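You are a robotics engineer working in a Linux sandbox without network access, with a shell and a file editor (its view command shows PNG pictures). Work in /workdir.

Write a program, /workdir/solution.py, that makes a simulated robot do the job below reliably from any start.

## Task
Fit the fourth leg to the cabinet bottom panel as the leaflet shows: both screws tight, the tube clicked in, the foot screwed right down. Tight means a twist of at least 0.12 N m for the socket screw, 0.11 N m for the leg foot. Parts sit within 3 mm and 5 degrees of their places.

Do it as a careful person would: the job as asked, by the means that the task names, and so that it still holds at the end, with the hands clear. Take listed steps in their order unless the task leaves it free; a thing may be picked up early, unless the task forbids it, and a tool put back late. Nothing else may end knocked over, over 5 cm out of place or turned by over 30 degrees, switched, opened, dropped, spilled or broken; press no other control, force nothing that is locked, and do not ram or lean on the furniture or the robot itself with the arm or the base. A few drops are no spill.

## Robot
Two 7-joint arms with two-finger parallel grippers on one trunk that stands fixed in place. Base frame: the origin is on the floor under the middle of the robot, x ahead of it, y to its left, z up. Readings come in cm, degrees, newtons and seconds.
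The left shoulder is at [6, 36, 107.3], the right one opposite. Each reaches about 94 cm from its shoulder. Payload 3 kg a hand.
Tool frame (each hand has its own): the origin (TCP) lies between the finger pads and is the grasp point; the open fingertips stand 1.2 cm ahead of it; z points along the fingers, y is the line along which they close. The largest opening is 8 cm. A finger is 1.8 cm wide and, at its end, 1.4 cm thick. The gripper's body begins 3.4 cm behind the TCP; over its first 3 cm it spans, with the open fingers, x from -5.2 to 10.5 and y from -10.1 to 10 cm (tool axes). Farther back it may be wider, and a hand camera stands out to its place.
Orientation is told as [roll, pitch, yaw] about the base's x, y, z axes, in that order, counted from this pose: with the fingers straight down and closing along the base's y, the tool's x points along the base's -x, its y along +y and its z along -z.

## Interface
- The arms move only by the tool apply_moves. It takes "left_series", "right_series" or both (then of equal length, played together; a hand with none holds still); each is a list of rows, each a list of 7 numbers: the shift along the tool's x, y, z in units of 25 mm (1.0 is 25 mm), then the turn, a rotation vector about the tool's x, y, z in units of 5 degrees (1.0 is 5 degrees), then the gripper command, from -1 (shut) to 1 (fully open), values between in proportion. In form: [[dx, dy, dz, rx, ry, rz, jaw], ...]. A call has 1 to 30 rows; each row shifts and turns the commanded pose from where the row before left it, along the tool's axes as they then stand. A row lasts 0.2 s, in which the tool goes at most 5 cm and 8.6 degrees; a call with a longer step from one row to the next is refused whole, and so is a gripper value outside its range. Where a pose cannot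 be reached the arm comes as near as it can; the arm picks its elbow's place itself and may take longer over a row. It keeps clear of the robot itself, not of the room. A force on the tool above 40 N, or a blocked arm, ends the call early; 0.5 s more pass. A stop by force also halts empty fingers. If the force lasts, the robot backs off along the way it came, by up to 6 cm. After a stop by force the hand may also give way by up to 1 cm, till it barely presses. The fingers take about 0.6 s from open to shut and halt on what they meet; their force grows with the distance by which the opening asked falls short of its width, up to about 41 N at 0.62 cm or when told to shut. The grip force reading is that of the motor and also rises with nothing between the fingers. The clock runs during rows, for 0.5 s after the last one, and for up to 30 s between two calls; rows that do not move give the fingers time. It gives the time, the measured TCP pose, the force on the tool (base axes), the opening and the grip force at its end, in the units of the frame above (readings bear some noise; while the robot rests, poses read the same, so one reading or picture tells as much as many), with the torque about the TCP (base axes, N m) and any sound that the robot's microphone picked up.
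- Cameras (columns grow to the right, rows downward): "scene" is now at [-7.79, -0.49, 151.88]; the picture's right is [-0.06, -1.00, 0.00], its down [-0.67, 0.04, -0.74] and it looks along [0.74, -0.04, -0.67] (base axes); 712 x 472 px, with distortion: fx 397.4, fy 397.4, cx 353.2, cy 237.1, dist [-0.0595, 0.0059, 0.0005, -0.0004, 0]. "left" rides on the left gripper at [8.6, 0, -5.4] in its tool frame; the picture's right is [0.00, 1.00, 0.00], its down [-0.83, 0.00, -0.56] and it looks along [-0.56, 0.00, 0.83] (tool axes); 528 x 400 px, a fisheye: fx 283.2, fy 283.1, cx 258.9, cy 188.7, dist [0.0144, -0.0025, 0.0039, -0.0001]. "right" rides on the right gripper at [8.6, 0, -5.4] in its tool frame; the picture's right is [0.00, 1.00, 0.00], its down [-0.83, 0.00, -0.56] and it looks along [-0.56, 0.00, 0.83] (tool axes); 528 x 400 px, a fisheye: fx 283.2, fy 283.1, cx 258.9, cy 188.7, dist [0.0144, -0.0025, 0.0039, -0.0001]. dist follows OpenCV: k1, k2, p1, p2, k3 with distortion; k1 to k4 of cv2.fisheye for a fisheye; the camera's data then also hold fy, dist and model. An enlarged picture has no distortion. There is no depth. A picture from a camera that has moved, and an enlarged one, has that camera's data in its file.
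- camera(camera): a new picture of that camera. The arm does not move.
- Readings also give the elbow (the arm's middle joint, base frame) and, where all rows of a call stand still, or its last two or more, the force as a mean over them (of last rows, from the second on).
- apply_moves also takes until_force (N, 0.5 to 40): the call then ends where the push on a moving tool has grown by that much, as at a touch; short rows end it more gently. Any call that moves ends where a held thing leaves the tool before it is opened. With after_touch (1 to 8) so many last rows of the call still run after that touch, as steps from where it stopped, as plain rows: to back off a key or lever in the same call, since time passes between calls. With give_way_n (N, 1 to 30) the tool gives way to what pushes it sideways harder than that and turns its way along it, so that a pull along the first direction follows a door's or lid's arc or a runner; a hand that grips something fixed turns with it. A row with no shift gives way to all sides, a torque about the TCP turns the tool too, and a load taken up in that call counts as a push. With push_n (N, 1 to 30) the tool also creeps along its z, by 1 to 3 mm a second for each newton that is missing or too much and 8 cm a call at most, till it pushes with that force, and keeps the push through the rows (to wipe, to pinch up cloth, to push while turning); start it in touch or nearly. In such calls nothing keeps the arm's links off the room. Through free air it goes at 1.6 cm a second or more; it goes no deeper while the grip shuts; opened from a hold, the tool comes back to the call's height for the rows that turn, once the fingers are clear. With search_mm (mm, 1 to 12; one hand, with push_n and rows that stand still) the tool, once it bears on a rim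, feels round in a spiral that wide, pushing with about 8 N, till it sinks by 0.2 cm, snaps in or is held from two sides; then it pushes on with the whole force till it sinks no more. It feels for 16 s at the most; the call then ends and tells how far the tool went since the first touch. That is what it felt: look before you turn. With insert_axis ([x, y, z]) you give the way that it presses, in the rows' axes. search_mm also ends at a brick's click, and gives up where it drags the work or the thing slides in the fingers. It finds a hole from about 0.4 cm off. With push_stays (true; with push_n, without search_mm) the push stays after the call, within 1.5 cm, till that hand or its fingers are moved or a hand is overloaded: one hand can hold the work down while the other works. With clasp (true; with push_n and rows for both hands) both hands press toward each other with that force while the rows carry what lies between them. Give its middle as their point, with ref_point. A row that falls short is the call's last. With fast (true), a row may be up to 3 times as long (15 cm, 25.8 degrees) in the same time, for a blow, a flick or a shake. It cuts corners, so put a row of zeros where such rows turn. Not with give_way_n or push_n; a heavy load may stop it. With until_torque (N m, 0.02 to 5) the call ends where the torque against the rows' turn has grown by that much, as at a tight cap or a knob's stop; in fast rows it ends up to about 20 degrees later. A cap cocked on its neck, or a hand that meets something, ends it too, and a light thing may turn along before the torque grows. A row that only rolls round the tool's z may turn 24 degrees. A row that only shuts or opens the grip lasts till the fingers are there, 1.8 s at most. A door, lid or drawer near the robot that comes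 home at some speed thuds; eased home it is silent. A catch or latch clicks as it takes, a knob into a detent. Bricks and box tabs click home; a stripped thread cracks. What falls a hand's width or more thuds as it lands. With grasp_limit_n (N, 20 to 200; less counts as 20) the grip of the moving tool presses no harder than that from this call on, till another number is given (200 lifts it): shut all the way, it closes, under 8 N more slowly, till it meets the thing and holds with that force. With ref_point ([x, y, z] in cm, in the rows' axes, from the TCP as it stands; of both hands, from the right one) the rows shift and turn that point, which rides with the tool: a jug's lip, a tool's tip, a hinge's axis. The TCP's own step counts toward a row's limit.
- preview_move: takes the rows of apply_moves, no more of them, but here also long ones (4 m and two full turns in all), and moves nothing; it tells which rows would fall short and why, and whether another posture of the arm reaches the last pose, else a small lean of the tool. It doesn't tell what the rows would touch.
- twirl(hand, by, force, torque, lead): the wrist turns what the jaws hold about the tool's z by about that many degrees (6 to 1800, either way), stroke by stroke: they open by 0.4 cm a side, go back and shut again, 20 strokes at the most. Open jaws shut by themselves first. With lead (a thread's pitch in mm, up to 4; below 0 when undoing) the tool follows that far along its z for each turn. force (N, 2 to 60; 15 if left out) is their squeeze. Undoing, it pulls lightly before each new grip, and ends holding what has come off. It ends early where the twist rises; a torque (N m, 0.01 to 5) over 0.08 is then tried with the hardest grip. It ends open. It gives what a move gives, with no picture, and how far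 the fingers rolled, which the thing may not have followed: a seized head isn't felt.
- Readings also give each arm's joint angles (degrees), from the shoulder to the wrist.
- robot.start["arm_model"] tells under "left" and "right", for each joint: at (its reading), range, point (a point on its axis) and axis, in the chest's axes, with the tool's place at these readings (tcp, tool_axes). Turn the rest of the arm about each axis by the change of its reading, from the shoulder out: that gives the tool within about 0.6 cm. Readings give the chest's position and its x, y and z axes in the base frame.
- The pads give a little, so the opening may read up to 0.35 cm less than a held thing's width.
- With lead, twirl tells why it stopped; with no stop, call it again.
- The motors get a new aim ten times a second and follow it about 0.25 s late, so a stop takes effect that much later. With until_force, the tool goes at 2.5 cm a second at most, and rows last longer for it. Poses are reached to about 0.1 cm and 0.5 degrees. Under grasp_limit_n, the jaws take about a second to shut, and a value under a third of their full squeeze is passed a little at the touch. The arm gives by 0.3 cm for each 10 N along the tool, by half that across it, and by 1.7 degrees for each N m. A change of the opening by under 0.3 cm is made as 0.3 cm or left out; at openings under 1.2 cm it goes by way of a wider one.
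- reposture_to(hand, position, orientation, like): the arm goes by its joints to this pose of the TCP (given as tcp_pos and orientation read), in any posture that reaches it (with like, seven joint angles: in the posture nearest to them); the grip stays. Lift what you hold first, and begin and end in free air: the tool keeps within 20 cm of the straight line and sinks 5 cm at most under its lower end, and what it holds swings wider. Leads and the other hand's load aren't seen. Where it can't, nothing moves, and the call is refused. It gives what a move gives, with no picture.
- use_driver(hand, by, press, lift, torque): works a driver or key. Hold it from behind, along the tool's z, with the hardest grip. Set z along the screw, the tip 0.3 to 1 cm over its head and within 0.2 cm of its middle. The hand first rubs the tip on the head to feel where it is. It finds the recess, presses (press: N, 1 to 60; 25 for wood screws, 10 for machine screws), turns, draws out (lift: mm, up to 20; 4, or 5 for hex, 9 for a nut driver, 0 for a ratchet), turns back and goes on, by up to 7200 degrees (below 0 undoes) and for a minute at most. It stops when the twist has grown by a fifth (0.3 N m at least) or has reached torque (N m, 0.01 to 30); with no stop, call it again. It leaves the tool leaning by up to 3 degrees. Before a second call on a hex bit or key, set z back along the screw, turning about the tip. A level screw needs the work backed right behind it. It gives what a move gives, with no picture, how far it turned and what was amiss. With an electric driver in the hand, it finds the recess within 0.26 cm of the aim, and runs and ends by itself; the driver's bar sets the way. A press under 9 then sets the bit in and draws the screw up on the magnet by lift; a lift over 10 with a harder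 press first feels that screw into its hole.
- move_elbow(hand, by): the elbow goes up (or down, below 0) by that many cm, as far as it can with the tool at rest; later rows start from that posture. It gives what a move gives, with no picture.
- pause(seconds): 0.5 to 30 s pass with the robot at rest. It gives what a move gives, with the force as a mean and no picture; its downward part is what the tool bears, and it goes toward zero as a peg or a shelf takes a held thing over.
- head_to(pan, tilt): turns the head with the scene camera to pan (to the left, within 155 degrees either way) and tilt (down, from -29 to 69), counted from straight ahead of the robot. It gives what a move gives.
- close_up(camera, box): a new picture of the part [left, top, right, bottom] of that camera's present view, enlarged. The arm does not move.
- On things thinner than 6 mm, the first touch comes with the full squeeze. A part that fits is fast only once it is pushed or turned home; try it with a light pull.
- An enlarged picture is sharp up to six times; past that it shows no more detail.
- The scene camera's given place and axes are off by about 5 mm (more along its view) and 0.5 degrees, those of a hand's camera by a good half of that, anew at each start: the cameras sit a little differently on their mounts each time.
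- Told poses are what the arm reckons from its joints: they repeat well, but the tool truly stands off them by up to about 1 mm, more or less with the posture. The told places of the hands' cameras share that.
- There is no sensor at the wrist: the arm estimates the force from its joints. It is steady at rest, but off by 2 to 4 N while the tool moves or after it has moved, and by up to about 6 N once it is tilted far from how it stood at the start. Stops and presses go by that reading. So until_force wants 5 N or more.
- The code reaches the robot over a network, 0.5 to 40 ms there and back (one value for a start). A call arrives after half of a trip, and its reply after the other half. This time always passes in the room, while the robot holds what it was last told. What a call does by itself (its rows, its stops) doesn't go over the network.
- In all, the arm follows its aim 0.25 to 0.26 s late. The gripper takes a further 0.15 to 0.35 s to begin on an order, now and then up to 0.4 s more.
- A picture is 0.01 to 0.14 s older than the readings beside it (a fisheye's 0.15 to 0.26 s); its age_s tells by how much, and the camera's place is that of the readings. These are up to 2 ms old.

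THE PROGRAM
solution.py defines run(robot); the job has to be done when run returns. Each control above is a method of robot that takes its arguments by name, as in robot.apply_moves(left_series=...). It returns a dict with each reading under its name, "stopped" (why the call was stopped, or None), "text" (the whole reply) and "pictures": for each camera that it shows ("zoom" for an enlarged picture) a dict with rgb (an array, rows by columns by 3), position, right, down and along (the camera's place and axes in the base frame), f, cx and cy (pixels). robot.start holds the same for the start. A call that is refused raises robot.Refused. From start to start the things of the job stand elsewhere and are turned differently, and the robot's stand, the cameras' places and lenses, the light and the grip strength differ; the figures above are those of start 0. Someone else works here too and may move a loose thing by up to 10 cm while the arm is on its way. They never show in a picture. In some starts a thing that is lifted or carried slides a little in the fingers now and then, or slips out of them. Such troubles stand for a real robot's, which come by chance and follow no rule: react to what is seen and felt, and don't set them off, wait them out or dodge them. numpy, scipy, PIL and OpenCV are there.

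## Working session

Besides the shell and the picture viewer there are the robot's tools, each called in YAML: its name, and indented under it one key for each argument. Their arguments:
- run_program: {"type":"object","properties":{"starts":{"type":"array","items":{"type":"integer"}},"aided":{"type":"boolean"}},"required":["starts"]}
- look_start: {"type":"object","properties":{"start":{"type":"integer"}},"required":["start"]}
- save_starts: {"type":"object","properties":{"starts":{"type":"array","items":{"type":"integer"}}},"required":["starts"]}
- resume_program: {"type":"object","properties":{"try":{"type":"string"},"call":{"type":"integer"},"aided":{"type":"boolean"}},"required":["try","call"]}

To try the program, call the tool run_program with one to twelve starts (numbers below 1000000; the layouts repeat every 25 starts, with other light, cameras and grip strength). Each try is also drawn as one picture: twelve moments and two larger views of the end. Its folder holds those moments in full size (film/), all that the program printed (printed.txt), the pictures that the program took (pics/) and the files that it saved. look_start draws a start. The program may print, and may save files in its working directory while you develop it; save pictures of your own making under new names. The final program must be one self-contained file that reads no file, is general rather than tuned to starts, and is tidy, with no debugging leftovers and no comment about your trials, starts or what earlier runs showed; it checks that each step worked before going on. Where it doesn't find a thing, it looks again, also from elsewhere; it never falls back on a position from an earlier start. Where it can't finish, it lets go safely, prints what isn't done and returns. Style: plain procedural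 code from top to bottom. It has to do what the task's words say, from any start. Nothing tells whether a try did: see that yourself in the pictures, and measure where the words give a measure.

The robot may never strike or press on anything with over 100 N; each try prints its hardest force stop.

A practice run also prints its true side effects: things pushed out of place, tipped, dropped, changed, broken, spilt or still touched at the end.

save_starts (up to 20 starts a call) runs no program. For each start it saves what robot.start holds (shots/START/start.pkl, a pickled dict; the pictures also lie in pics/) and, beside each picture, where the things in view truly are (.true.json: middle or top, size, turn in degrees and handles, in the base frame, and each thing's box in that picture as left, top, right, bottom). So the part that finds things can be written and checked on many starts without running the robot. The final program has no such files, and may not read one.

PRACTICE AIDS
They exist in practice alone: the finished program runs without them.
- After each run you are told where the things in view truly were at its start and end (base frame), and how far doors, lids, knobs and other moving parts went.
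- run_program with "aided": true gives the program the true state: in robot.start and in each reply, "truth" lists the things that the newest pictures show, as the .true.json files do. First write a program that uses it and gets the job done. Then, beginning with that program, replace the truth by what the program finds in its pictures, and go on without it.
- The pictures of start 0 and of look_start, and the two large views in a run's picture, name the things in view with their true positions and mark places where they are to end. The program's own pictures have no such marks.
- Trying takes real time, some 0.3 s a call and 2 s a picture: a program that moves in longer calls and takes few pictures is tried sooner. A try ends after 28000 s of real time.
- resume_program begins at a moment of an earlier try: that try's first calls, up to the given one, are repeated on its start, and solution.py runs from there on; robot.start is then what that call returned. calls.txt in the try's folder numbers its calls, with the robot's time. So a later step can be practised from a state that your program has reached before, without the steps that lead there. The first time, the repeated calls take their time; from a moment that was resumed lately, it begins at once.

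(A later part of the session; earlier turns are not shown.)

```bash
cd /workdir; cat src/c_motion.py src/d_looking.py
```

```text
# ---------------------------------------------------------------- moving

class Trouble(Exception):
    """A step did not go as it should."""


DOWN = turn(Y, 180)                           # the tool with its fingers straight down
SIDE = {'left': 1, 'right': -1}
OTHER = {'left': 'right', 'right': 'left'}
SHOULDER = {hand: np.array([6, 36 * side, 107.3]) for hand, side in SIDE.items()}
REACH = 71.0                                  # from the shoulder to the wrist, with the elbow still bent
HAND_BODY = [slab('any', 4.2, 20.4, -7, -3.4), slab('any', 6.4, 20.4, -11, -7), rod('any', 8.8, -24, -11),
             slab('any', 2.3, 3.6, -8, -4.5, x=-4.15), slab('any', 7.6, 3.2, -8.2, -4.9, x=7.4)]
READINGS = {}                                 # the robot and its latest readings
OPENING = {'left': 8.0, 'right': 8.0}         # the openings last asked for


def command(name, **arguments):
    robot = READINGS['robot']
    try:
        reply = getattr(robot, name)(**arguments)
    except robot.Refused as refusal:
        raise Trouble(f'{name} was refused: {refusal}')
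    READINGS.update(reply)
    return reply


def tool(hand):
    pose = shift(*READINGS[f'{hand}_tcp_pos'])
    pose[:3, :3] = Rotation.from_euler('xyz', READINGS[f'{hand}_orientation'], degrees=True).as_matrix()
    return pose @ DOWN


def width(hand):
    return READINGS[f'{hand}_grip_width']


def pointing(position, yaw=0.0, lean=0.0, roll=0.0):
    """A tool pose. With a lean above zero the camera's side goes down; a roll lowers one finger."""
    return shift(*position) @ turn(Z, yaw) @ turn(X, roll) @ turn(Y, -lean) @ DOWN


def fingers(opening):
    return [slab('any', length, thick, bottom, top, y=side * (opening + thick) / 2) for side in (-1, 1)
            for length, thick, bottom, top in ((1.3, 1.45, 0.8, 1.25), (1.8, 1.45, -0.7, 0.8), (2.0, 2.0, -2, -0.7),
                                               (2.2, 2.6, -3.4, -2))]


@functools.lru_cache(None)
def hand_skin(opening):
    return skin(fingers(opening) + HAND_BODY)


@functools.lru_cache(None)
def thing_skin(name):
    return skin(SHAPES[name], 1.2)


def room(points, ignore=()):
    """The least distance from the points to the things on the table."""
    least = min(3.0, BACK_EDGE - points[:, 0].max())
    for name, pose in PLACES.items():
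        if name not in ignore:
            corners = outline(SHAPES[name], pose)
            near = np.all((points > corners.min(0) - least) & (points < corners.max(0) + least), axis=1)
            if near.any():
                least = min(least, gaps(points[near], SHAPES[name], pose).min())
    return least


def clearance(hand, pose, opening, load=None, ignore=()):
    """The room that a hand and its load have at the pose. The table counts as a little farther off."""
    points = hand_skin(round(opening, 1))
    if load:
        points = np.vstack([points, apply(load[1], thing_skin(load[0]))])
    points = apply(pose, points)
    height = points[:, 2].min() - TABLE
    return min(room(points, ignore), 8 * height)


def stretch(hand, pose):
    """The distance from the shoulder to the wrist."""
    arm = pose[..., :3, 3] - 20.7 * pose[..., :3, 2] - SHOULDER[hand]
    along = np.sum(arm * pose[..., :3, 2], axis=-1)
    return np.hypot(along, np.sqrt(np.sum(arm * arm, axis=-1) - along ** 2) - 8.8)


def posture(hand, pose, wrist=-45.0):
    """The pose as position, twist and lean, and about the angle that the last joint has in it.

    Of the twists that give this pose, the one is taken that brings the last joint nearest to wrist.
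    """
    tilt = swing(-Z, pose[:3, 2])
    twist = heading(-(inv(tilt) @ pose)[:3, 0])
    azimuth = heading(apply(pose, [0, 0, -20.7]) - SHOULDER[hand])
    sideways = turn_vector(tilt) @ turn(Z, azimuth)[:3, 0]
    joint = SIDE[hand] * (twist - azimuth + 0.9 * sideways)
    turns = round((wrist - joint) / 360)
    lean = apply(turn(Z, -twist), turn_vector(tilt))
    return np.r_[pose[:3, 3], twist + 360 * turns * SIDE[hand], lean[:2]], joint + 360 * turns


def present_posture(hand):
    return posture(hand, tool(hand), READINGS[f'{hand}_joint angles'][6])[0]


def posture_pose(values):
    return shift(*values[:3]) @ turn(Z, values[3]) @ turn([*values[4:], 0]) @ DOWN


def effort(hand, pose):
    """A cost for poses near the arm's limits, infinite for those beyond them."""
    length = stretch(hand, pose)
    if length > REACH or angle_between(pose[:3, 2], -Z) > 63:
        return np.inf
    off = abs(posture(hand, pose)[1] + 45)
    return np.inf if off > 146 else max(off - 115, 0) / 15 + 0.5 * max(length - REACH + 2.5, 0) ** 2


def strain(hand, poses, opening, load=None, ignore=()):
    """A cost for poses that are hard to reach or have little room, infinite for impossible ones."""
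    cost = max(effort(hand, pose) for pose in poses)
    least = 3.0
    for pose in poses:
        if cost == np.inf or least < 0.25:
            break
        least = min(least, clearance(hand, pose, opening, load, ignore))
    return np.inf if least < 0.25 else cost + 8 * max(1.6 - least, 0) ** 2


def best_first(options, penalty):
    """Go through (cost, option) pairs in the order of cost plus penalty, which is reckoned only as needed."""
    heap = [(cost, number, False, option) for number, (cost, option) in enumerate(options) if cost < np.inf]
    heapq.heapify(heap)
    while heap:
        cost, number, rated, option = heapq.heappop(heap)
        if rated:
            yield cost, option
        elif (extra := penalty(option)) < np.inf:
            heapq.heappush(heap, (cost + extra, number, True, option))


def detour(hand, pose):
    """A small cost for the way from the hand's present pose."""
    if stretch(hand, pose) > REACH:
        return np.inf
    way = posture(hand, pose)[0] - present_posture(hand)
    return min(norm(way[:3]), 10) / 10 + norm(way[3:]) / 90


def rows_along(hand, poses):
    steps = [inv(start) @ end for start, end in zip([tool(hand)] + poses, poses)]
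    return [[*map(float, step[:3, 3] / 2.5), *map(float, turn_vector(step) / 5), OPENING[hand] / 4 - 1]
            for step in steps]


def follow(hand, rows, **options):
    """Play the rows. Gives the last reply; a stop that was not asked for is trouble."""
    for first in range(0, len(rows), 30):
        reply = command('apply_moves', **{f'{hand}_series': rows[first:first + 30]}, **options)
        stop = reply['stopped'] or ''
        if 'left the tool' in stop and hand in HELD:
            raise Trouble(f'the {HELD.pop(hand)[0]} slipped out of the {hand} hand')
        if stop and not options:
            raise Trouble(stop)
        if stop:
            break
    return reply


def move(hand, goal, step=3.0, **options):
    """Go straight to the goal. Gives True if the move was ended by a touch."""
    start = tool(hand)
    way, rotation = goal[:3, 3] - start[:3, 3], turn_vector(goal @ inv(start))
    count = int(max(norm(way) / step, norm(rotation) / 8)) + 1
    poses = [shift(*way * share) @ about(start[:3, 3], turn(rotation, share)) @ start
             for share in np.linspace(0, 1, count + 1)[1:]]
    return bool(follow(hand, rows_along(hand, poses), **options)['stopped'])


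def settle(hand, goal):
    """Go to the goal, and correct what the arm's readings show to be left."""
    for _ in range(3):
        move(hand, goal)
        if distance(tool(hand), goal) < 0.1 and turn_between(tool(hand), goal) < 0.6:
            return
    if distance(tool(hand), goal) > 0.3:
        raise Trouble(f'the {hand} hand does not reach its aim')


def set_opening(hand, opening):
    OPENING[hand] = opening
    follow(hand, [[0, 0, 0, 0, 0, 0, opening / 4 - 1]])


def route(hand, goal, lift):
    """Poses on a way to the goal that rises by lift over the higher end and stays within reach."""
    start, end = present_posture(hand), posture(hand, goal)[0]
    corners = [start, end]
    if lift is not None:
        top = max(start[2], end[2]) + lift
        corners[1:1] = [np.r_[corner[:2], top, corner[3:]] for corner in (start, end)]
    limit = max(REACH, stretch(hand, tool(hand)))
    poses = []
    for first, last in zip(corners, corners[1:]):
        way = last - first
        count = int(np.ceil(max(norm(way[:3]) / 4.2, norm(way[3:]) / 8)))
        for values in np.linspace(first, last, count + 1)[1:]:
            pose = posture_pose(values)
            inward = unit((SHOULDER[hand] - values[:3]) * [1, 1, 0])
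            poses.append(shift(*inward * 1.1 * max(stretch(hand, pose) - limit, 0)) @ pose)
    return poses or [goal]


def within_reach(hand, poses):
    every = len(poses) // 28 + 1
    chosen = poses[every - 1:-2:every] + poses[-2:]
    reply = command('preview_move', **{f'{hand}_series': rows_along(hand, chosen)})
    return f'{hand} hand would fall short' not in reply


def travel(hand, goal, then=()):
    """Go to the goal over or past everything, if the arm can go on from there to the further poses.

    Gives False, without having moved, if there is no such way.
    """
    opening, load = max(OPENING[hand], width(hand)), HELD.get(hand)
    other = OTHER[hand]
    blocking = [(fingers(width(other)) + HAND_BODY, tool(other))]
    if other in HELD:
        blocking.append((SHAPES[HELD[other][0]], tool(other) @ HELD[other][1]))

    def free(pose):
        points = apply(pose, hand_skin(round(opening, 1)))
        return min([clearance(hand, pose, opening, load)]
                   + [gaps(points, *thing).min() for thing in blocking if distance(pose, tool(other)) < 45])

    def clear(pose, margin):
        aside = [least - 0.3 + 0.15 * norm((pose - end)[:2, 3]) for end, least in ends]
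        return free(pose) > min(margin, *aside)

    ends = [(pose, free(pose)) for pose in (tool(hand), goal)]
    previews = 0
    for margin, lift in itertools.product((2.0, 0.7), (None, 0, 3, 6, 10, 14, 19, 25)):
        poses = route(hand, goal, lift)
        if previews < 2 and all(clear(pose, margin) for pose in poses):
            previews += 1
            if within_reach(hand, poses + list(then)):
                follow(hand, rows_along(hand, poses))
                if distance(tool(hand), goal) > 1 or turn_between(tool(hand), goal) > 3:
                    move(hand, goal)
                return True
    return False


def go(hand, goal):
    if not travel(hand, goal):
        raise Trouble(f'the {hand} hand finds no way')


def park(hand):
    """Take the hand to the side, with its elbow up, out of the other arm's way and out of the head camera's view."""
    spot = np.array([40, 55 * SIDE[hand], 104])
    if norm(tool(hand)[:3, 3] - spot) > 3:
        _, _, _, twist, *lean = present_posture(hand)
        twist = np.clip(twist * SIDE[hand], -110, 90) * SIDE[hand]
        go(hand, posture_pose([*spot, twist, *(lean if hand in HELD else (0, 0))]))
        joints = READINGS[f'{hand}_joint angles']
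        if max(abs(joints[2]), abs(joints[4])) > 50 and hand not in HELD:
            command('reposture_to', hand=hand, position=READINGS[f'{hand}_tcp_pos'], orientation=READINGS[f'{hand}_orientation'],
                    like=[30 * SIDE[hand], -15, 0, 140, 0, 25, joints[6]])


# ---------------------------------------------------------------- looking

LENSES = {}                                   # a full picture of each camera
MOUNTS = {}                                   # the told pose of each hand camera in its tool frame
FAULTS = {'scene': LEVEL, 'left': LEVEL, 'right': LEVEL}  # each camera's true pose, seen from its told one


def around(points, margin):
    """The corners of boxes about the points."""
    corners = np.array(list(itertools.product((-1, 1), repeat=3))) * margin
    return (np.atleast_2d(points)[:, None] + corners).reshape(-1, 3)


def look(camera, points):
    """An enlarged picture that shows the points, with the hand's own fingers and load marked as hidden."""
    lens = LENSES[camera]
    if camera == 'scene':
        local = apply(inv(camera_pose(lens) @ FAULTS[camera]), points)
        flat = local[:, :2] / local[:, 2:]
    else:
        command('pause', seconds=0.5)
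        local = apply(inv(tool(camera) @ MOUNTS[camera]), points)
        side = norm(local[:, :2], axis=1, keepdims=True) + 1e-6
        flat = local[:, :2] / side * np.arctan2(side, local[:, 2:])
    pixels = flat * lens['f'] + [lens['cx'], lens['cy']]
    size = np.array(lens['rgb'].shape[1::-1])
    low = np.clip(pixels.min(0), 0, size - 60)
    high = np.clip(pixels.max(0), low + 60, size)
    view = make_view(command('close_up', camera=camera, box=[int(edge) for edge in (*low, *high)])['pictures']['zoom'])
    if camera != 'scene':
        view['pose'][:3, 3] = (tool(camera) @ MOUNTS[camera])[:3, 3]
    view['pose'] = view['pose'] @ FAULTS[camera]
    if camera != 'scene':
        margin = int(0.12 * pixels_per_cm(view, tool(camera)[:3, 3]))
        view['fingers'] = view['hidden'] = silhouette(view, fingers(width(camera)), tool(camera) @ shift(z=-0.3), margin)
        if camera in HELD:
            name, in_hand = HELD[camera]
            view['hidden'] = view['fingers'] | silhouette(view, SHAPES[name], tool(camera) @ in_hand, margin)
    return view


def loose(names):
    """Those of the things that should be lying somewhere on the table."""
    return [name for name in names if name not in DONE and all(name != load[0] for load in HELD.values())]


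def survey():
    """Find everything with the head camera. What still is where it was known to be keeps its pose."""
    for hand in SIDE:
        park(hand)
    left, right = EDGES.get('left', 66), EDGES.get('right', -60)
    corners = [(53, min(left, 75), TABLE), (53, max(right, -65), TABLE), (95, 0, TABLE + 24)]
    view = look('scene', np.array(corners))
    evidence = table_evidence(view)
    for name in [name for name in THINGS if name in PLACES]:
        pose, share = refine_standing(view, evidence, name, PLACES[name])
        if share > 0.45 and np.abs(outline(SHAPES[name], pose) - outline(SHAPES[name], PLACES[name])).max() < 2:
            explain(view, evidence, name, pose)
        else:
            del PLACES[name]
    for names in SEARCH_ORDER:
        for name, pose in seek(view, evidence, [name for name in loose(names) if name not in PLACES]).items():
            PLACES[name] = pose
            explain(view, evidence, name, pose)


def notice(view, sought=None):
    """Correct the poses of the things that a hand camera's picture shows. Gives the names of those seen."""
    evidence = table_evidence(view)
    seen = []
    for name in [name for name in THINGS if name in PLACES]:
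        known = PLACES[name]
        points = apply(known, np.vstack([part['inner'] for part in SHAPES[name] if part['colour'] != 'any']))
        shown = in_picture(view, points).mean()
        judged = shown > 0.45 and (name == sought or name not in ('panel', 'driver'))
        if judged:
            fits = [refine_standing(view, evidence, name, known)]
            if len(STANCES[name]) > 1 and shown > 0.9:
                other = search(view, evidence, name, possible_rests(name, middle(SHAPES[name], known), 6))
                if other[1] > 0.5:
                    fits.append(other)
            scores = [agreement(view, evidence, SHAPES[name], pose)[0] for pose, _ in fits]
            pose, share = fits[-1] if scores[-1] > 1.03 * scores[0] else fits[0]
            if share > 0.6:
                PLACES[name] = pose @ turn(Y, 180) if name == 'tube' and pose[:3, 2] @ known[:3, 2] < 0 else pose
                seen.append(name)
        if shown > 0 and (name in seen or not judged):
            explain(view, evidence, name, PLACES[name])
    return seen, evidence


def sight(hand, name):
    """Look at the thing from where the hand is. It is trouble if it is gone or has been moved."""
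    before = middle(SHAPES[name], PLACES[name])
    view = look(hand, around(outline(SHAPES[name], PLACES[name]), [5, 5, 0]))
    seen, evidence = notice(view, name)
    if name not in seen:
        del PLACES[name]
        raise Trouble(f'the {name} is not where it was')
    if norm(middle(SHAPES[name], PLACES[name]) - before) > 4.5:
        raise Trouble(f'the {name} has been moved')
    return view, evidence


def view_poses(point, spot, yaws=range(0, 360, 15), leans=(0, -15, 15, -30, 30)):
    """Tool poses, with costs, that have the point at the given spot of the tool frame."""
    return [(abs(lean) / 8, pointing(point, yaw, lean) @ shift(*-np.array(spot, float))) for yaw in yaws for lean in leans]


def go_to_any(hand, options, ignore=()):
    """Go to the best of the poses. Gives that pose."""
    opening, load = max(OPENING[hand], width(hand)), HELD.get(hand)
    options = [(cost + detour(hand, pose), pose) for cost, pose in options]
    ranked = best_first(options, lambda pose: strain(hand, [pose], opening, load, ignore))
    for _, pose in itertools.islice(ranked, 8):
        if travel(hand, pose):
            return pose
    raise Trouble(f'the {hand} hand finds no place to go to')


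def ensure_known(name):
    """Find a thing whose place is not known: with the head camera, then from above with the hands' cameras."""
    if name not in PLACES:
        survey()
    for hand, y in (('right', -8), ('right', -32), ('left', 14), ('left', 42)):
        if name not in PLACES and hand not in HELD:
            park(OTHER[hand])
            spot = np.array([78, y, TABLE])
            go_to_any(hand, view_poses(spot, (-6, 0, 28), yaws=(0,), leans=(0, 15)))
            view = look(hand, around(spot, [22, 20, 0]))
            PLACES.update(seek(view, notice(view)[1], [name]))
    if name not in PLACES:
        raise Trouble(f'the {name} is not to be found')


def sight_holes():
    """Measure the seat's holes from where the left hand is. Gives the picture and the holes' pixels."""
    view = look('left', around(seat()[:3, 3], [6.5, 6.5, 0]))
    found = find_holes(view, seat())
    if not found:
        del PLACES['panel']
        raise Trouble('the holes for the socket are not where they were')
    PLACES['panel'] = found[0] @ inv(SEAT)
    return view, found[1]


def align_head_camera():
    """Measure the seat, and shift all that the head camera has found by the error that it made there."""
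    park('right')
    rough = seat()[:3, 3]
    go_to_any('left', view_poses(rough, (0, 0, 19)))
    sight_holes()
    error = shift(*seat()[:3, 3] - rough)
    PLACES.update({name: error @ pose for name, pose in PLACES.items() if name != 'panel'})
    EDGES.update(near=EDGES['near'] + error[0, 3], left=EDGES['left'] + error[1, 3], right=EDGES['right'] + error[1, 3])
    FAULTS['scene'] = inv(camera_pose(LENSES['scene'])) @ error @ camera_pose(LENSES['scene']) @ FAULTS['scene']


def calibrate_hand_camera():
    """Find how the left camera truly sits, from four views of the seat's holes."""
    park('right')
    point = seat()[:3, 3]

    def stations(yaw):
        return [pointing(point, yaw + half_turn) @ shift(*-np.array(spot))
                for half_turn, spot in ((0, (2, 4, 17)), (0, (0, 0, 5)), (-180, (0, 0, 5)), (-180, (2, 4, 17)))]

    options = [(0, stations(yaw)) for yaw in range(0, 360, 10)]
    options = [(detour('left', poses[0]), poses) for _, poses in options]
    _, poses = next(best_first(options, lambda poses: strain('left', poses, 8)), (0, []))
    shots = []
    for pose in poses:
        go('left', pose)
        shots.append(sight_holes())
    if not shots:
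        raise Trouble('the seat cannot be seen from all sides')

    def residuals(values):
        fault = shift(*values[:3]) @ turn(values[3:6])
        holes = apply(shift(*values[6:9]) @ seat() @ turn(Z, values[9]), PEG_HOLES + SCREW_HOLES)
        misses = [back_project(dict(view, pose=view['pose'] @ fault), pixels, holes[0, 2]) - holes for view, pixels in shots]
        return np.r_[np.ravel(misses) / 0.015, values[:3] / 0.3, values[3:6] / 0.4, values[8] / 0.04]

    fit = least_squares(residuals, np.zeros(10))
    if np.abs(fit.fun[:-7]).max() * 0.015 > 0.15:
        raise Trouble('the panel moved while it was measured')
    FAULTS['left'] = FAULTS['left'] @ shift(*fit.x[:3]) @ turn(fit.x[3:6])
    PLACES['panel'] = shift(*fit.x[6:9]) @ seat() @ turn(Z, fit.x[9]) @ inv(SEAT)


def sight_seat(yaws=range(0, 360, 15)):
    """Look past the left hand's load at the seat, and measure the holes or the socket there."""
    load = HELD.get('left')
    depth = max(11, outline(SHAPES[load[0]], load[1])[:, 2].max() + (TUBE_TOP + 3 if 'tube' in DONE else 6)) if load else 11
    go_to_any('left', view_poses(seat()[:3, 3], (5, 0, depth), yaws, (0, 15)))
    if 'socket' not in DONE:
        return sight_holes()[0]
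    view = look('left', around(outline(SHAPES['socket'], seat()), [1.2, 1.2, 0]))
    pose, share = fit_socket(view, seat())
    if share < 0.5:
        del PLACES['panel']
        raise Trouble('the socket is not where it was')
    PLACES['panel'] = pose @ inv(SEAT)
    return view


def fit_socket(view, expected):
    if 'tube' in DONE:
        view = dict(view, hidden=view['hidden'] | silhouette(view, leg()[2:3], expected, 12))
    return fit_outline(view, SHAPES['socket'], slid(expected), (0.5, 0.5, 5), (1.2, 0.5, 0.2, 0.1))


def show_load(margin):
    """Hold the left hand's load over the white panel. Gives a picture of its end."""
    name, in_hand = HELD['left']
    points = outline(SHAPES[name], in_hand)
    tip = np.array([0, 0, points[:, 2].max()])
    sight_line = tip - MOUNTS['left'][:3, 3]
    options = [(cost + height / 6 + norm(spot) / 8, pose)
               for spot in ((0, 0), (2, -4), (-2, -4), (3, 0), (-3, 0), (2, 4), (-2, 4)) for height in (2, 5, 9)
               for cost, pose in view_poses(apply(PLACES['panel'], (*spot, PANEL_TOP)),
                                            tip + sight_line * height / sight_line[2], range(0, 360, 30), (0, 15))]
    go_to_any('left', options)
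    view = look('left', around(apply(tool('left'), points[points[:, 2] > tip[2] - 4.5]), margin))
    view['hidden'] = view['fingers'] | silhouette(view, SHAPES['panel'][2:], PLACES['panel'], 8)
    return view


def measure_load():
    """See how the left hand's load sits in the fingers."""
    name, in_hand = HELD['left']
    view = show_load(2.0 if name == 'driver' else 0.9)
    here = tool('left')

    def posed(values):
        return here @ shift(*values[:3]) @ about(0.6 * Z, turn([*values[3:5], 0])) @ in_hand @ turn(Z, values[5])

    if name == 'driver':
        tip, contrast = find_tip(view, here @ in_hand)
        pivot = apply(here, -6 * Z)
        pose = about(pivot, swing(apply(here, in_hand[:3, 3]) - pivot, tip - pivot)) @ here @ in_hand
        shown = contrast > 0.025
    else:
        spreads = (0.05, 0.06, 0.1, 8, 5, 5) if name == 'screw' else (0.12, 0.06, 0.2, 1, 3, 5)
        pose, share = fit_outline(view, SHAPES[name], posed, spreads, (0.8, 0.4, 0.2, 0.1))
        shown = share > 0.35
    if not shown:
        raise Trouble(f'the {name} does not show in the fingers as it should')
    HELD['left'] = name, inv(here) @ pose


def sight_tool_block():
    """Look down on the tool block with the right camera. The driver stands in its middle."""
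    park('left')
    go_to_any('right', view_poses(apply(PLACES['tool block'], 7 * Z), (-14, 0, 22), (0, 15, -15), (0, 15)))
    sight('right', 'tool block')
    block = PLACES['tool block']
    PLACES['driver'] = shift(*block[:3, 3]) @ turn(Z, wrap(heading(block[:3, 0]), 90)) @ STANCES['driver'][0]


def check_driver(hand, name):
    """Seen from the side, the driver's distance is unsure, so this only checks that it is still there."""
    known = PLACES[name]
    sight(hand, name)
    if distance(PLACES[name], known) > 2:
        raise Trouble('the driver has been moved')
    PLACES[name] = known


def screws_in_block(view, evidence):
    """The poses of the screws that stand in their block. They may lean in their holes."""
    block = PLACES['screw block']
    evidence = {'steel': np.where(silhouette(view, SHAPES['screw block'][1:], block), evidence['steel'], -0.3)}
    shown = [rod('steel', 0.57, 0.8, 1.6)] + SHAPES['screw'][2:]
    fits = [refine(view, evidence, shown, lambda values: shift(*values[:2]) @ block @ shift(*stand)
                   @ about(0.3 * Z, turn([*values[2:], 0])), (0.06, 0.06, 12, 12), stiffness=0.01) for stand in SCREW_STANDS]
    return [pose for pose, share in fits if share > 0.3]


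def sight_screw(hand, name):
    """Look at the screw block, and measure the screw that is nearest to the one aimed at.

    A leaning screw is noted as upright over its tip, with y along its lean: fingers that close that way set it straight.
    """
    screws = screws_in_block(*sight(hand, 'screw block'))
    if not screws:
        raise Trouble('there is no screw in the block')
    pose = min(screws, key=lambda pose: distance(pose, PLACES[name]))
    height, across = (0.2, pose[:3, 2]) if angle_between(pose[:3, 2], Z) > 6.5 else (1.8, tool(hand)[:3, 1])
    PLACES[name] = shift(*apply(pose, height * Z) - height * Z) @ turn(Z, heading(across) - 90)


def face_tube():
    """Look at one end of the tube, and turn its known pose so that z points to the countersunk end."""
    pose = PLACES['tube']
    ends = [end for end in (pose, pose @ turn(Y, 180)) if end[2, 2] > -0.5]

    def eye_poses(hand):
        for end, azimuth, elevation, yaw in itertools.product(ends, (0, -25, 25), (40, 55, 68), range(0, 360, 30)):
            point = apply(end, [0, 0, TUBE_LENGTH / 2])
            bearing = heading(end[:3, 2] if end[2, 2] < 0.5 else SHOULDER[hand] - point) + azimuth
            way = (turn(Z, bearing) @ turn(Y, -elevation))[:3, 0]
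            upright = pointing(point, yaw)
            aim = swing((upright @ MOUNTS[hand] @ turn(X, 10))[:3, 2], -way) @ upright
            aim[:3, 3] += point + 15 * way - (aim @ MOUNTS[hand])[:3, 3]
            if room(point + np.outer(range(2, 15), way), ['tube']) > 1.8:
                yield abs(azimuth) / 20 + elevation / 8 + angle_between(aim[:3, 2], -Z) / 20, aim

    hand = 'right' if pose[1, 3] < 10 else 'left'
    park(OTHER[hand])
    go_to_any(hand, list(eye_poses(hand)))
    sight(hand, 'tube')
    if abs(PLACES['tube'][:3, 2] @ pose[:3, 2]) < 0.9:
        raise Trouble('the tube does not lie as it seemed')
    eye = (tool(hand) @ MOUNTS[hand])[:3, 3]
    end = max((PLACES['tube'], PLACES['tube'] @ turn(Y, 180)), key=lambda end: end[:3, 2] @ (eye - end[:3, 3]))
    view = look(hand, around(apply(end, [0, 0, TUBE_LENGTH / 2]), 1.9))
    PLACES['tube'] = end if countersunk(view, end) else end @ turn(Y, 180)


def countersunk(view, end):
    return True
```

```bash
cd /workdir; cat src/e_handling.py
```

```text
# ---------------------------------------------------------------- handling

ALL_ROUND = range(0, 360, 15)
# For each thing: the opening to come with, and the width that the fingers then find.
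GRIPS = {'panel': (7.4, 5.05), 'driver': (8.0, 4.2), 'screw block': (6.2, 4.95), 'parts block': (7.4, 5.95),
         'screwdriver': (5.6, 3.0), 'socket': (6.8, 4.1), 'screw': (3.2, 0.95), 'tube': (5.2, 3.3), 'foot': (7.4, 5.05)}
# Each thing that fits the left hand from above is gripped at this height in its own frame.
GRIP_HEIGHT = {'socket': 2.0, 'screw': SCREW_LENGTH + 0.3, 'tube': TUBE_LENGTH / 2 - 1.7, 'foot': FOOT_HEIGHT - 0.2}


def grasps(hands, position, leans=(0,), yaws=ALL_ROUND, rolls=(0,), back=0.0):
    """Ways to grip a thing, as cost, hand and tool pose in the thing's frame. The first lean is the best."""
    return [(abs(abs(lean) - abs(leans[0])) / 8 + abs(roll) / 2, hand, pointing(position, yaw, lean, roll) @ shift(z=-back))
            for hand in hands for yaw in yaws for lean in leans for roll in rolls]


def from_above(name, leans=(0,)):
    return grasps(['left'], (0, 0, GRIP_HEIGHT[name]), leans)


def side_grasps(hands, z, leans):
    """Ways to grip a rod across its axis, at that height in its own frame."""
    leans = [side * lean for lean in leans for side in (-1, 1)]
    return [(cost + 3 * back, hand, grasp) for back in (0.2, 0.5, 0.8)
            for cost, hand, grasp in grasps(hands, (0, 0, z), leans, np.arange(0, 360, 7.5), back=back)]


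def carrying_grasps(name):
    """Ways to grip a thing in order to stand it somewhere else."""
    leans = (0, 15, -15, 30, -30, 45, -45)
    if name.endswith('block'):
        return [(cost + abs(x) / 2 + 3 * abs(z - 2.3), hand, grasp) for x in (0, -3.6, 3.6) for z in (2.3, 2.7, 3.2)
                for cost, hand, grasp in grasps(SIDE, (x, 0, z), leans, (0, 180), (0, 7, -7, 14, -14, 21, -21))]
    if name == 'tube' and abs(PLACES[name][2, 2]) < 0.5:
        return [option for z in (0, -2.3, 2.3) for option in side_grasps(SIDE, z, (90, 75, 105, 60, 120, 45, 135))]
    if name == 'screwdriver':
        return side_grasps(SIDE, 0, (90, 75, 105, 60, 120))
    return grasps(SIDE, (0, 0, GRIP_HEIGHT[name]), leans + ((60, -60) if name == 'foot' else ()))


def holds(hand, name):
    return hand in HELD and HELD[hand][0] == name


def standoff(name):
    """How far before a grasp the hand stops to look."""
    return 6.0 if name == 'driver' else 10.0


def parting_opening(name):
    return min(GRIPS[name][0], 2 * GRIPS[name][1])


def grip_strain(hand, name, pose, opening, way):
    """The strain of coming to grip the thing, or of leaving it, with the tool at the pose."""
    poses = [pose @ shift(z=-back) for back in (0, 3, way)]
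    return 6 * abs(pose[2, 1]) + strain(hand, poses, opening, ignore=[name, 'screw block' if name == 'screw' else name])


def ranked_goals(hand, name, grasp, goals):
    """The goals, which are (cost, pose of the thing), as far as the hand can take the thing there."""
    reached = stretch(hand, np.array([goal for _, goal in goals]).reshape(-1, 4, 4) @ grasp) <= REACH
    return best_first(itertools.compress(goals, reached),
                      lambda goal: grip_strain(hand, name, goal @ grasp, parting_opening(name), 0.6 * standoff(name)))


def ranked_grasps(name, pose, options, goals=None):
    """The grasps that are possible with the thing at the pose and, if there are goals, at one of these."""
    def penalty(option):
        hand, grasp = option
        cost = grip_strain(hand, name, pose @ grasp, GRIPS[name][0], standoff(name))
        if goals is not None and cost < np.inf:
            cost += next(ranked_goals(hand, name, grasp, goals), [np.inf])[0]
        return cost

    options = [option for option in options if option[1] not in HELD and (pose @ option[2])[2, 2] < -0.45]
    return best_first([(cost + detour(hand, pose @ grasp @ shift(z=-standoff(name))), (hand, grasp))
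                       for cost, hand, grasp in options], penalty)


def grip(hand, name, pose, back):
    """Feel the way to the pose and shut the fingers there. If the thing is not there, go back again."""
    settle(hand, pose @ shift(z=-back))
    move(hand, pose, step=0.5, until_force=10)
    if distance(tool(hand), pose) < 0.5:
        set_opening(hand, 0)
        if abs(width(hand) - GRIPS[name][1]) < 0.45:
            return
        set_opening(hand, GRIPS[name][0])
    move(hand, pose @ shift(z=-back - 2))
    raise Trouble(f'the {hand} hand did not get hold of the {name}')


def take(name, options, goals=None, find=sight, rise=4.0):
    """Look at the thing from close by, grip it and lift it. Gives the hand, or None if no grasp is possible."""
    looked_from = None
    for _ in range(5):
        for _, (hand, grasp) in itertools.islice(ranked_grasps(name, PLACES[name], options, goals), 6):
            pose = PLACES[name] @ grasp
            before = pose @ shift(z=-standoff(name))
            near = looked_from == hand and distance(tool(hand), before) < 4 and turn_between(tool(hand), before) < 35
            park(OTHER[hand])
            OPENING[hand] = GRIPS[name][0]
            if travel(hand, before, then=[pose]):
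                break
        else:
            return None
        if near:
            known = PLACES.pop(name)
            grip(hand, name, pose, 3)
            HELD[hand] = name, inv(grasp)
            if name not in GRIP_HEIGHT:
                HOMES.setdefault(name, known)
            if rise:
                move(hand, shift(z=rise) @ tool(hand), step=1.5)
            return hand
        find(hand, name)
        looked_from = hand
    raise Trouble(f'the {name} does not keep its place')


def release(hand, back=6.0):
    name, _ = HELD.pop(hand)
    set_opening(hand, parting_opening(name))
    move(hand, tool(hand) @ shift(z=-back), step=2)


def go_over(hand, goals, height):
    """Carry the load to that height over the best of the goals. Gives the goal, and the tool's pose for it."""
    name, in_hand = HELD[hand]
    park(OTHER[hand])
    goals = [(cost + detour(hand, goal @ inv(in_hand)), goal) for cost, goal in goals]
    for _, goal in itertools.islice(ranked_goals(hand, name, inv(in_hand), goals), 6):
        pose = goal @ inv(in_hand)
        if travel(hand, shift(z=height) @ pose, then=[pose]):
            return goal, pose
    raise Trouble(f'the {hand} hand cannot take the {name} to its place')


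def set_down(hand, goals):
    name, _ = HELD[hand]
    goal, pose = go_over(hand, goals, 2.0)
    move(hand, shift(z=-1.0) @ pose, step=0.4, until_force=6)
    if tool(hand)[2, 3] > pose[2, 3] + 1.0:
        move(hand, shift(z=4) @ pose)
        raise Trouble(f'something is in the way of the {name}')
    release(hand)
    PLACES[name] = goal


def free_spots(name, turns, extra_cost, stance=None):
    """Poses on the table, with costs, where the thing has room: its present stance or another, shifted and turned."""
    if stance is None:
        stance = shift(*-PLACES[name][:2, 3], -TABLE) @ PLACES[name]
    goals = []
    for spot in grid((EDGES['near'] + 2.6, 84), (EDGES['right'] + 3, EDGES['left'] - 3), 2.0):
        for angle in turns:
            goal = shift(*spot, TABLE) @ turn(Z, angle) @ stance
            points = apply(goal, thing_skin(name))
            if on_table(points, 1.0).all() and (extra := extra_cost(goal)) < np.inf:
                space = room(points, [name])
                if space > 0.8:
                    goals.append((extra + abs(angle) / 60 + 3 * max(2.5 - space, 0), goal))
    return goals


def spots_for_left(name, grip_points):
    """Free spots where the left hand can come down on all these points of the upright thing."""
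    here = PLACES.get(name, LEVEL)
    stance = STANCES[name][-1 if name == 'tube' else 0]
    tilt = here[:3, 2] * [1, 1, 0]
    upright = swing(here[:3, 2], Z) @ here if norm(tilt) > 0.5 else here
    stance = turn(Z, heading(upright[:3, 0])) @ stance

    def extra_cost(goal):
        if goal[1, 3] > max(here[1, 3], 0) + 24:
            return np.inf
        reached = max(stretch('left', pointing(point)) for point in apply(goal, grip_points)) < REACH - 1.7
        return distance(goal, here) / 20 if reached else np.inf

    def hand_room(point):
        poses = [(0, pointing(point, yaw)) for yaw in range(-180, 60, 45)]
        return next(best_first(poses, lambda pose: strain('left', [pose], GRIPS[name][0], ignore=[name])), [np.inf])[0]

    spots = free_spots(name, (0, -40, 40, -80, 80), extra_cost, stance)
    return [(cost + max(map(hand_room, apply(goal, grip_points))), goal) for cost, goal in spots]


def lift(name, goals):
    """Pick the thing up, with whichever hand can take it to one of the goals. Gives that hand, or None."""
    return next((hand for hand in SIDE if holds(hand, name)), None) or take(name, carrying_grasps(name), goals)


def clear_away(name):
    """Stand a thing on the right, where it has room all round."""
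    def extra_cost(goal):
        if stretch('right', pointing(goal[:3, 3])) > REACH - 5 or middle(SHAPES[name], goal)[1] > -20:
            return np.inf
        near = room(apply(goal, around(middle(SHAPES[name]), np.ptp(outline(SHAPES[name]), axis=0) / 2 + 2)), [name])
        return 3 * (3 - near) + (-goal[0, 2] if name == 'tube' else distance(goal, PLACES[name]) / 20)

    goals = free_spots(name, range(-180, 180, 45) if name == 'tube' else (0, -45, 45), extra_cost)
    hand = lift(name, goals)
    if hand:
        set_down(hand, goals)
    return bool(hand)


def carry(name, spots):
    """Stand the thing at the best of the goals that spots() gives. What hems it in is cleared away first."""
    goals = spots()
    hand = lift(name, goals)
    for other in ('foot', 'tube', 'parts block'):
        if not hand and other != name and other in PLACES and 'socket' in DONE:
            hemmed = gaps(apply(PLACES[name], thing_skin(name)), SHAPES[other], PLACES[other]).min() < 4
            if (hemmed or other == 'parts block') and clear_away(other):
                goals = spots()
                hand = lift(name, goals)
    if not hand:
        raise Trouble(f'no hand can move the {name}')
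    set_down(hand, goals)


def fetch(name, options, goals=None):
    """Get the thing into the left hand. If that hand cannot take it where it is, it is brought nearer first."""
    if not holds('right', name):
        ensure_known(name)
        if take(name, options, goals):
            return
    carry(name, lambda: spots_for_left(name, [(0, 0, GRIP_HEIGHT[name])]))
    if not take(name, options, goals):
        raise Trouble(f'the left hand cannot take the {name}')


def hand_over(giver, giving, taking, opening):
    """Pass the load to the other hand in the air, with the two tools at these poses."""
    taker, (name, in_hand) = OTHER[giver], HELD[giver]
    if taker in HELD:
        raise Trouble(f'the {taker} hand is not free to take the {name}')
    if distance(tool(giver), giving) > 1:
        park(taker)
        go(giver, giving)
    settle(giver, giving)
    OPENING[taker] = opening
    go(taker, taking @ shift(z=-7))
    grip(taker, name, taking, 4.5)
    HELD[taker] = name, inv(taking) @ giving @ in_hand
    release(giver, 7)
    park(giver)


def lower_into(goals, height, force, slack):
    """Lower the left hand's load from that height onto its goal, till it bears within slack of it.

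    Where it lands on a rim, it is tried a little to the side, first in the way that the camera judges worst.
    """
    goal, pose = go_over('left', goals, height + 1.5)
    for x, y in ((0, 0), (1, 0), (-1, 0), (0, 1), (0, -1), (2, 0), (-2, 0)):
        aim = shift(*(0.09 * (x * pose[:3, 0] + y * pose[:3, 1]))[:2]) @ pose
        settle('left', shift(z=height) @ aim)
        move('left', shift(z=-0.5) @ aim, step=0.15, until_force=force)
        if tool('left')[2, 3] < pose[2, 3] + slack:
            return goal
        move('left', shift(z=height) @ tool('left'))
    raise Trouble(f'the {HELD["left"][0]} does not go in')


def feel_for_hole(hand, force, radius_mm):
    """Press straight down and feel round in a spiral till the load sinks in."""
    pose = tool(hand)
    follow(hand, rows_along(hand, [pose] * 2), push_n=force, search_mm=radius_mm, insert_axis=list(-pose[2, :3]))


def any_turn(pose):
    return [(0, pose @ turn(Z, yaw)) for yaw in range(0, 360, 10)]
```

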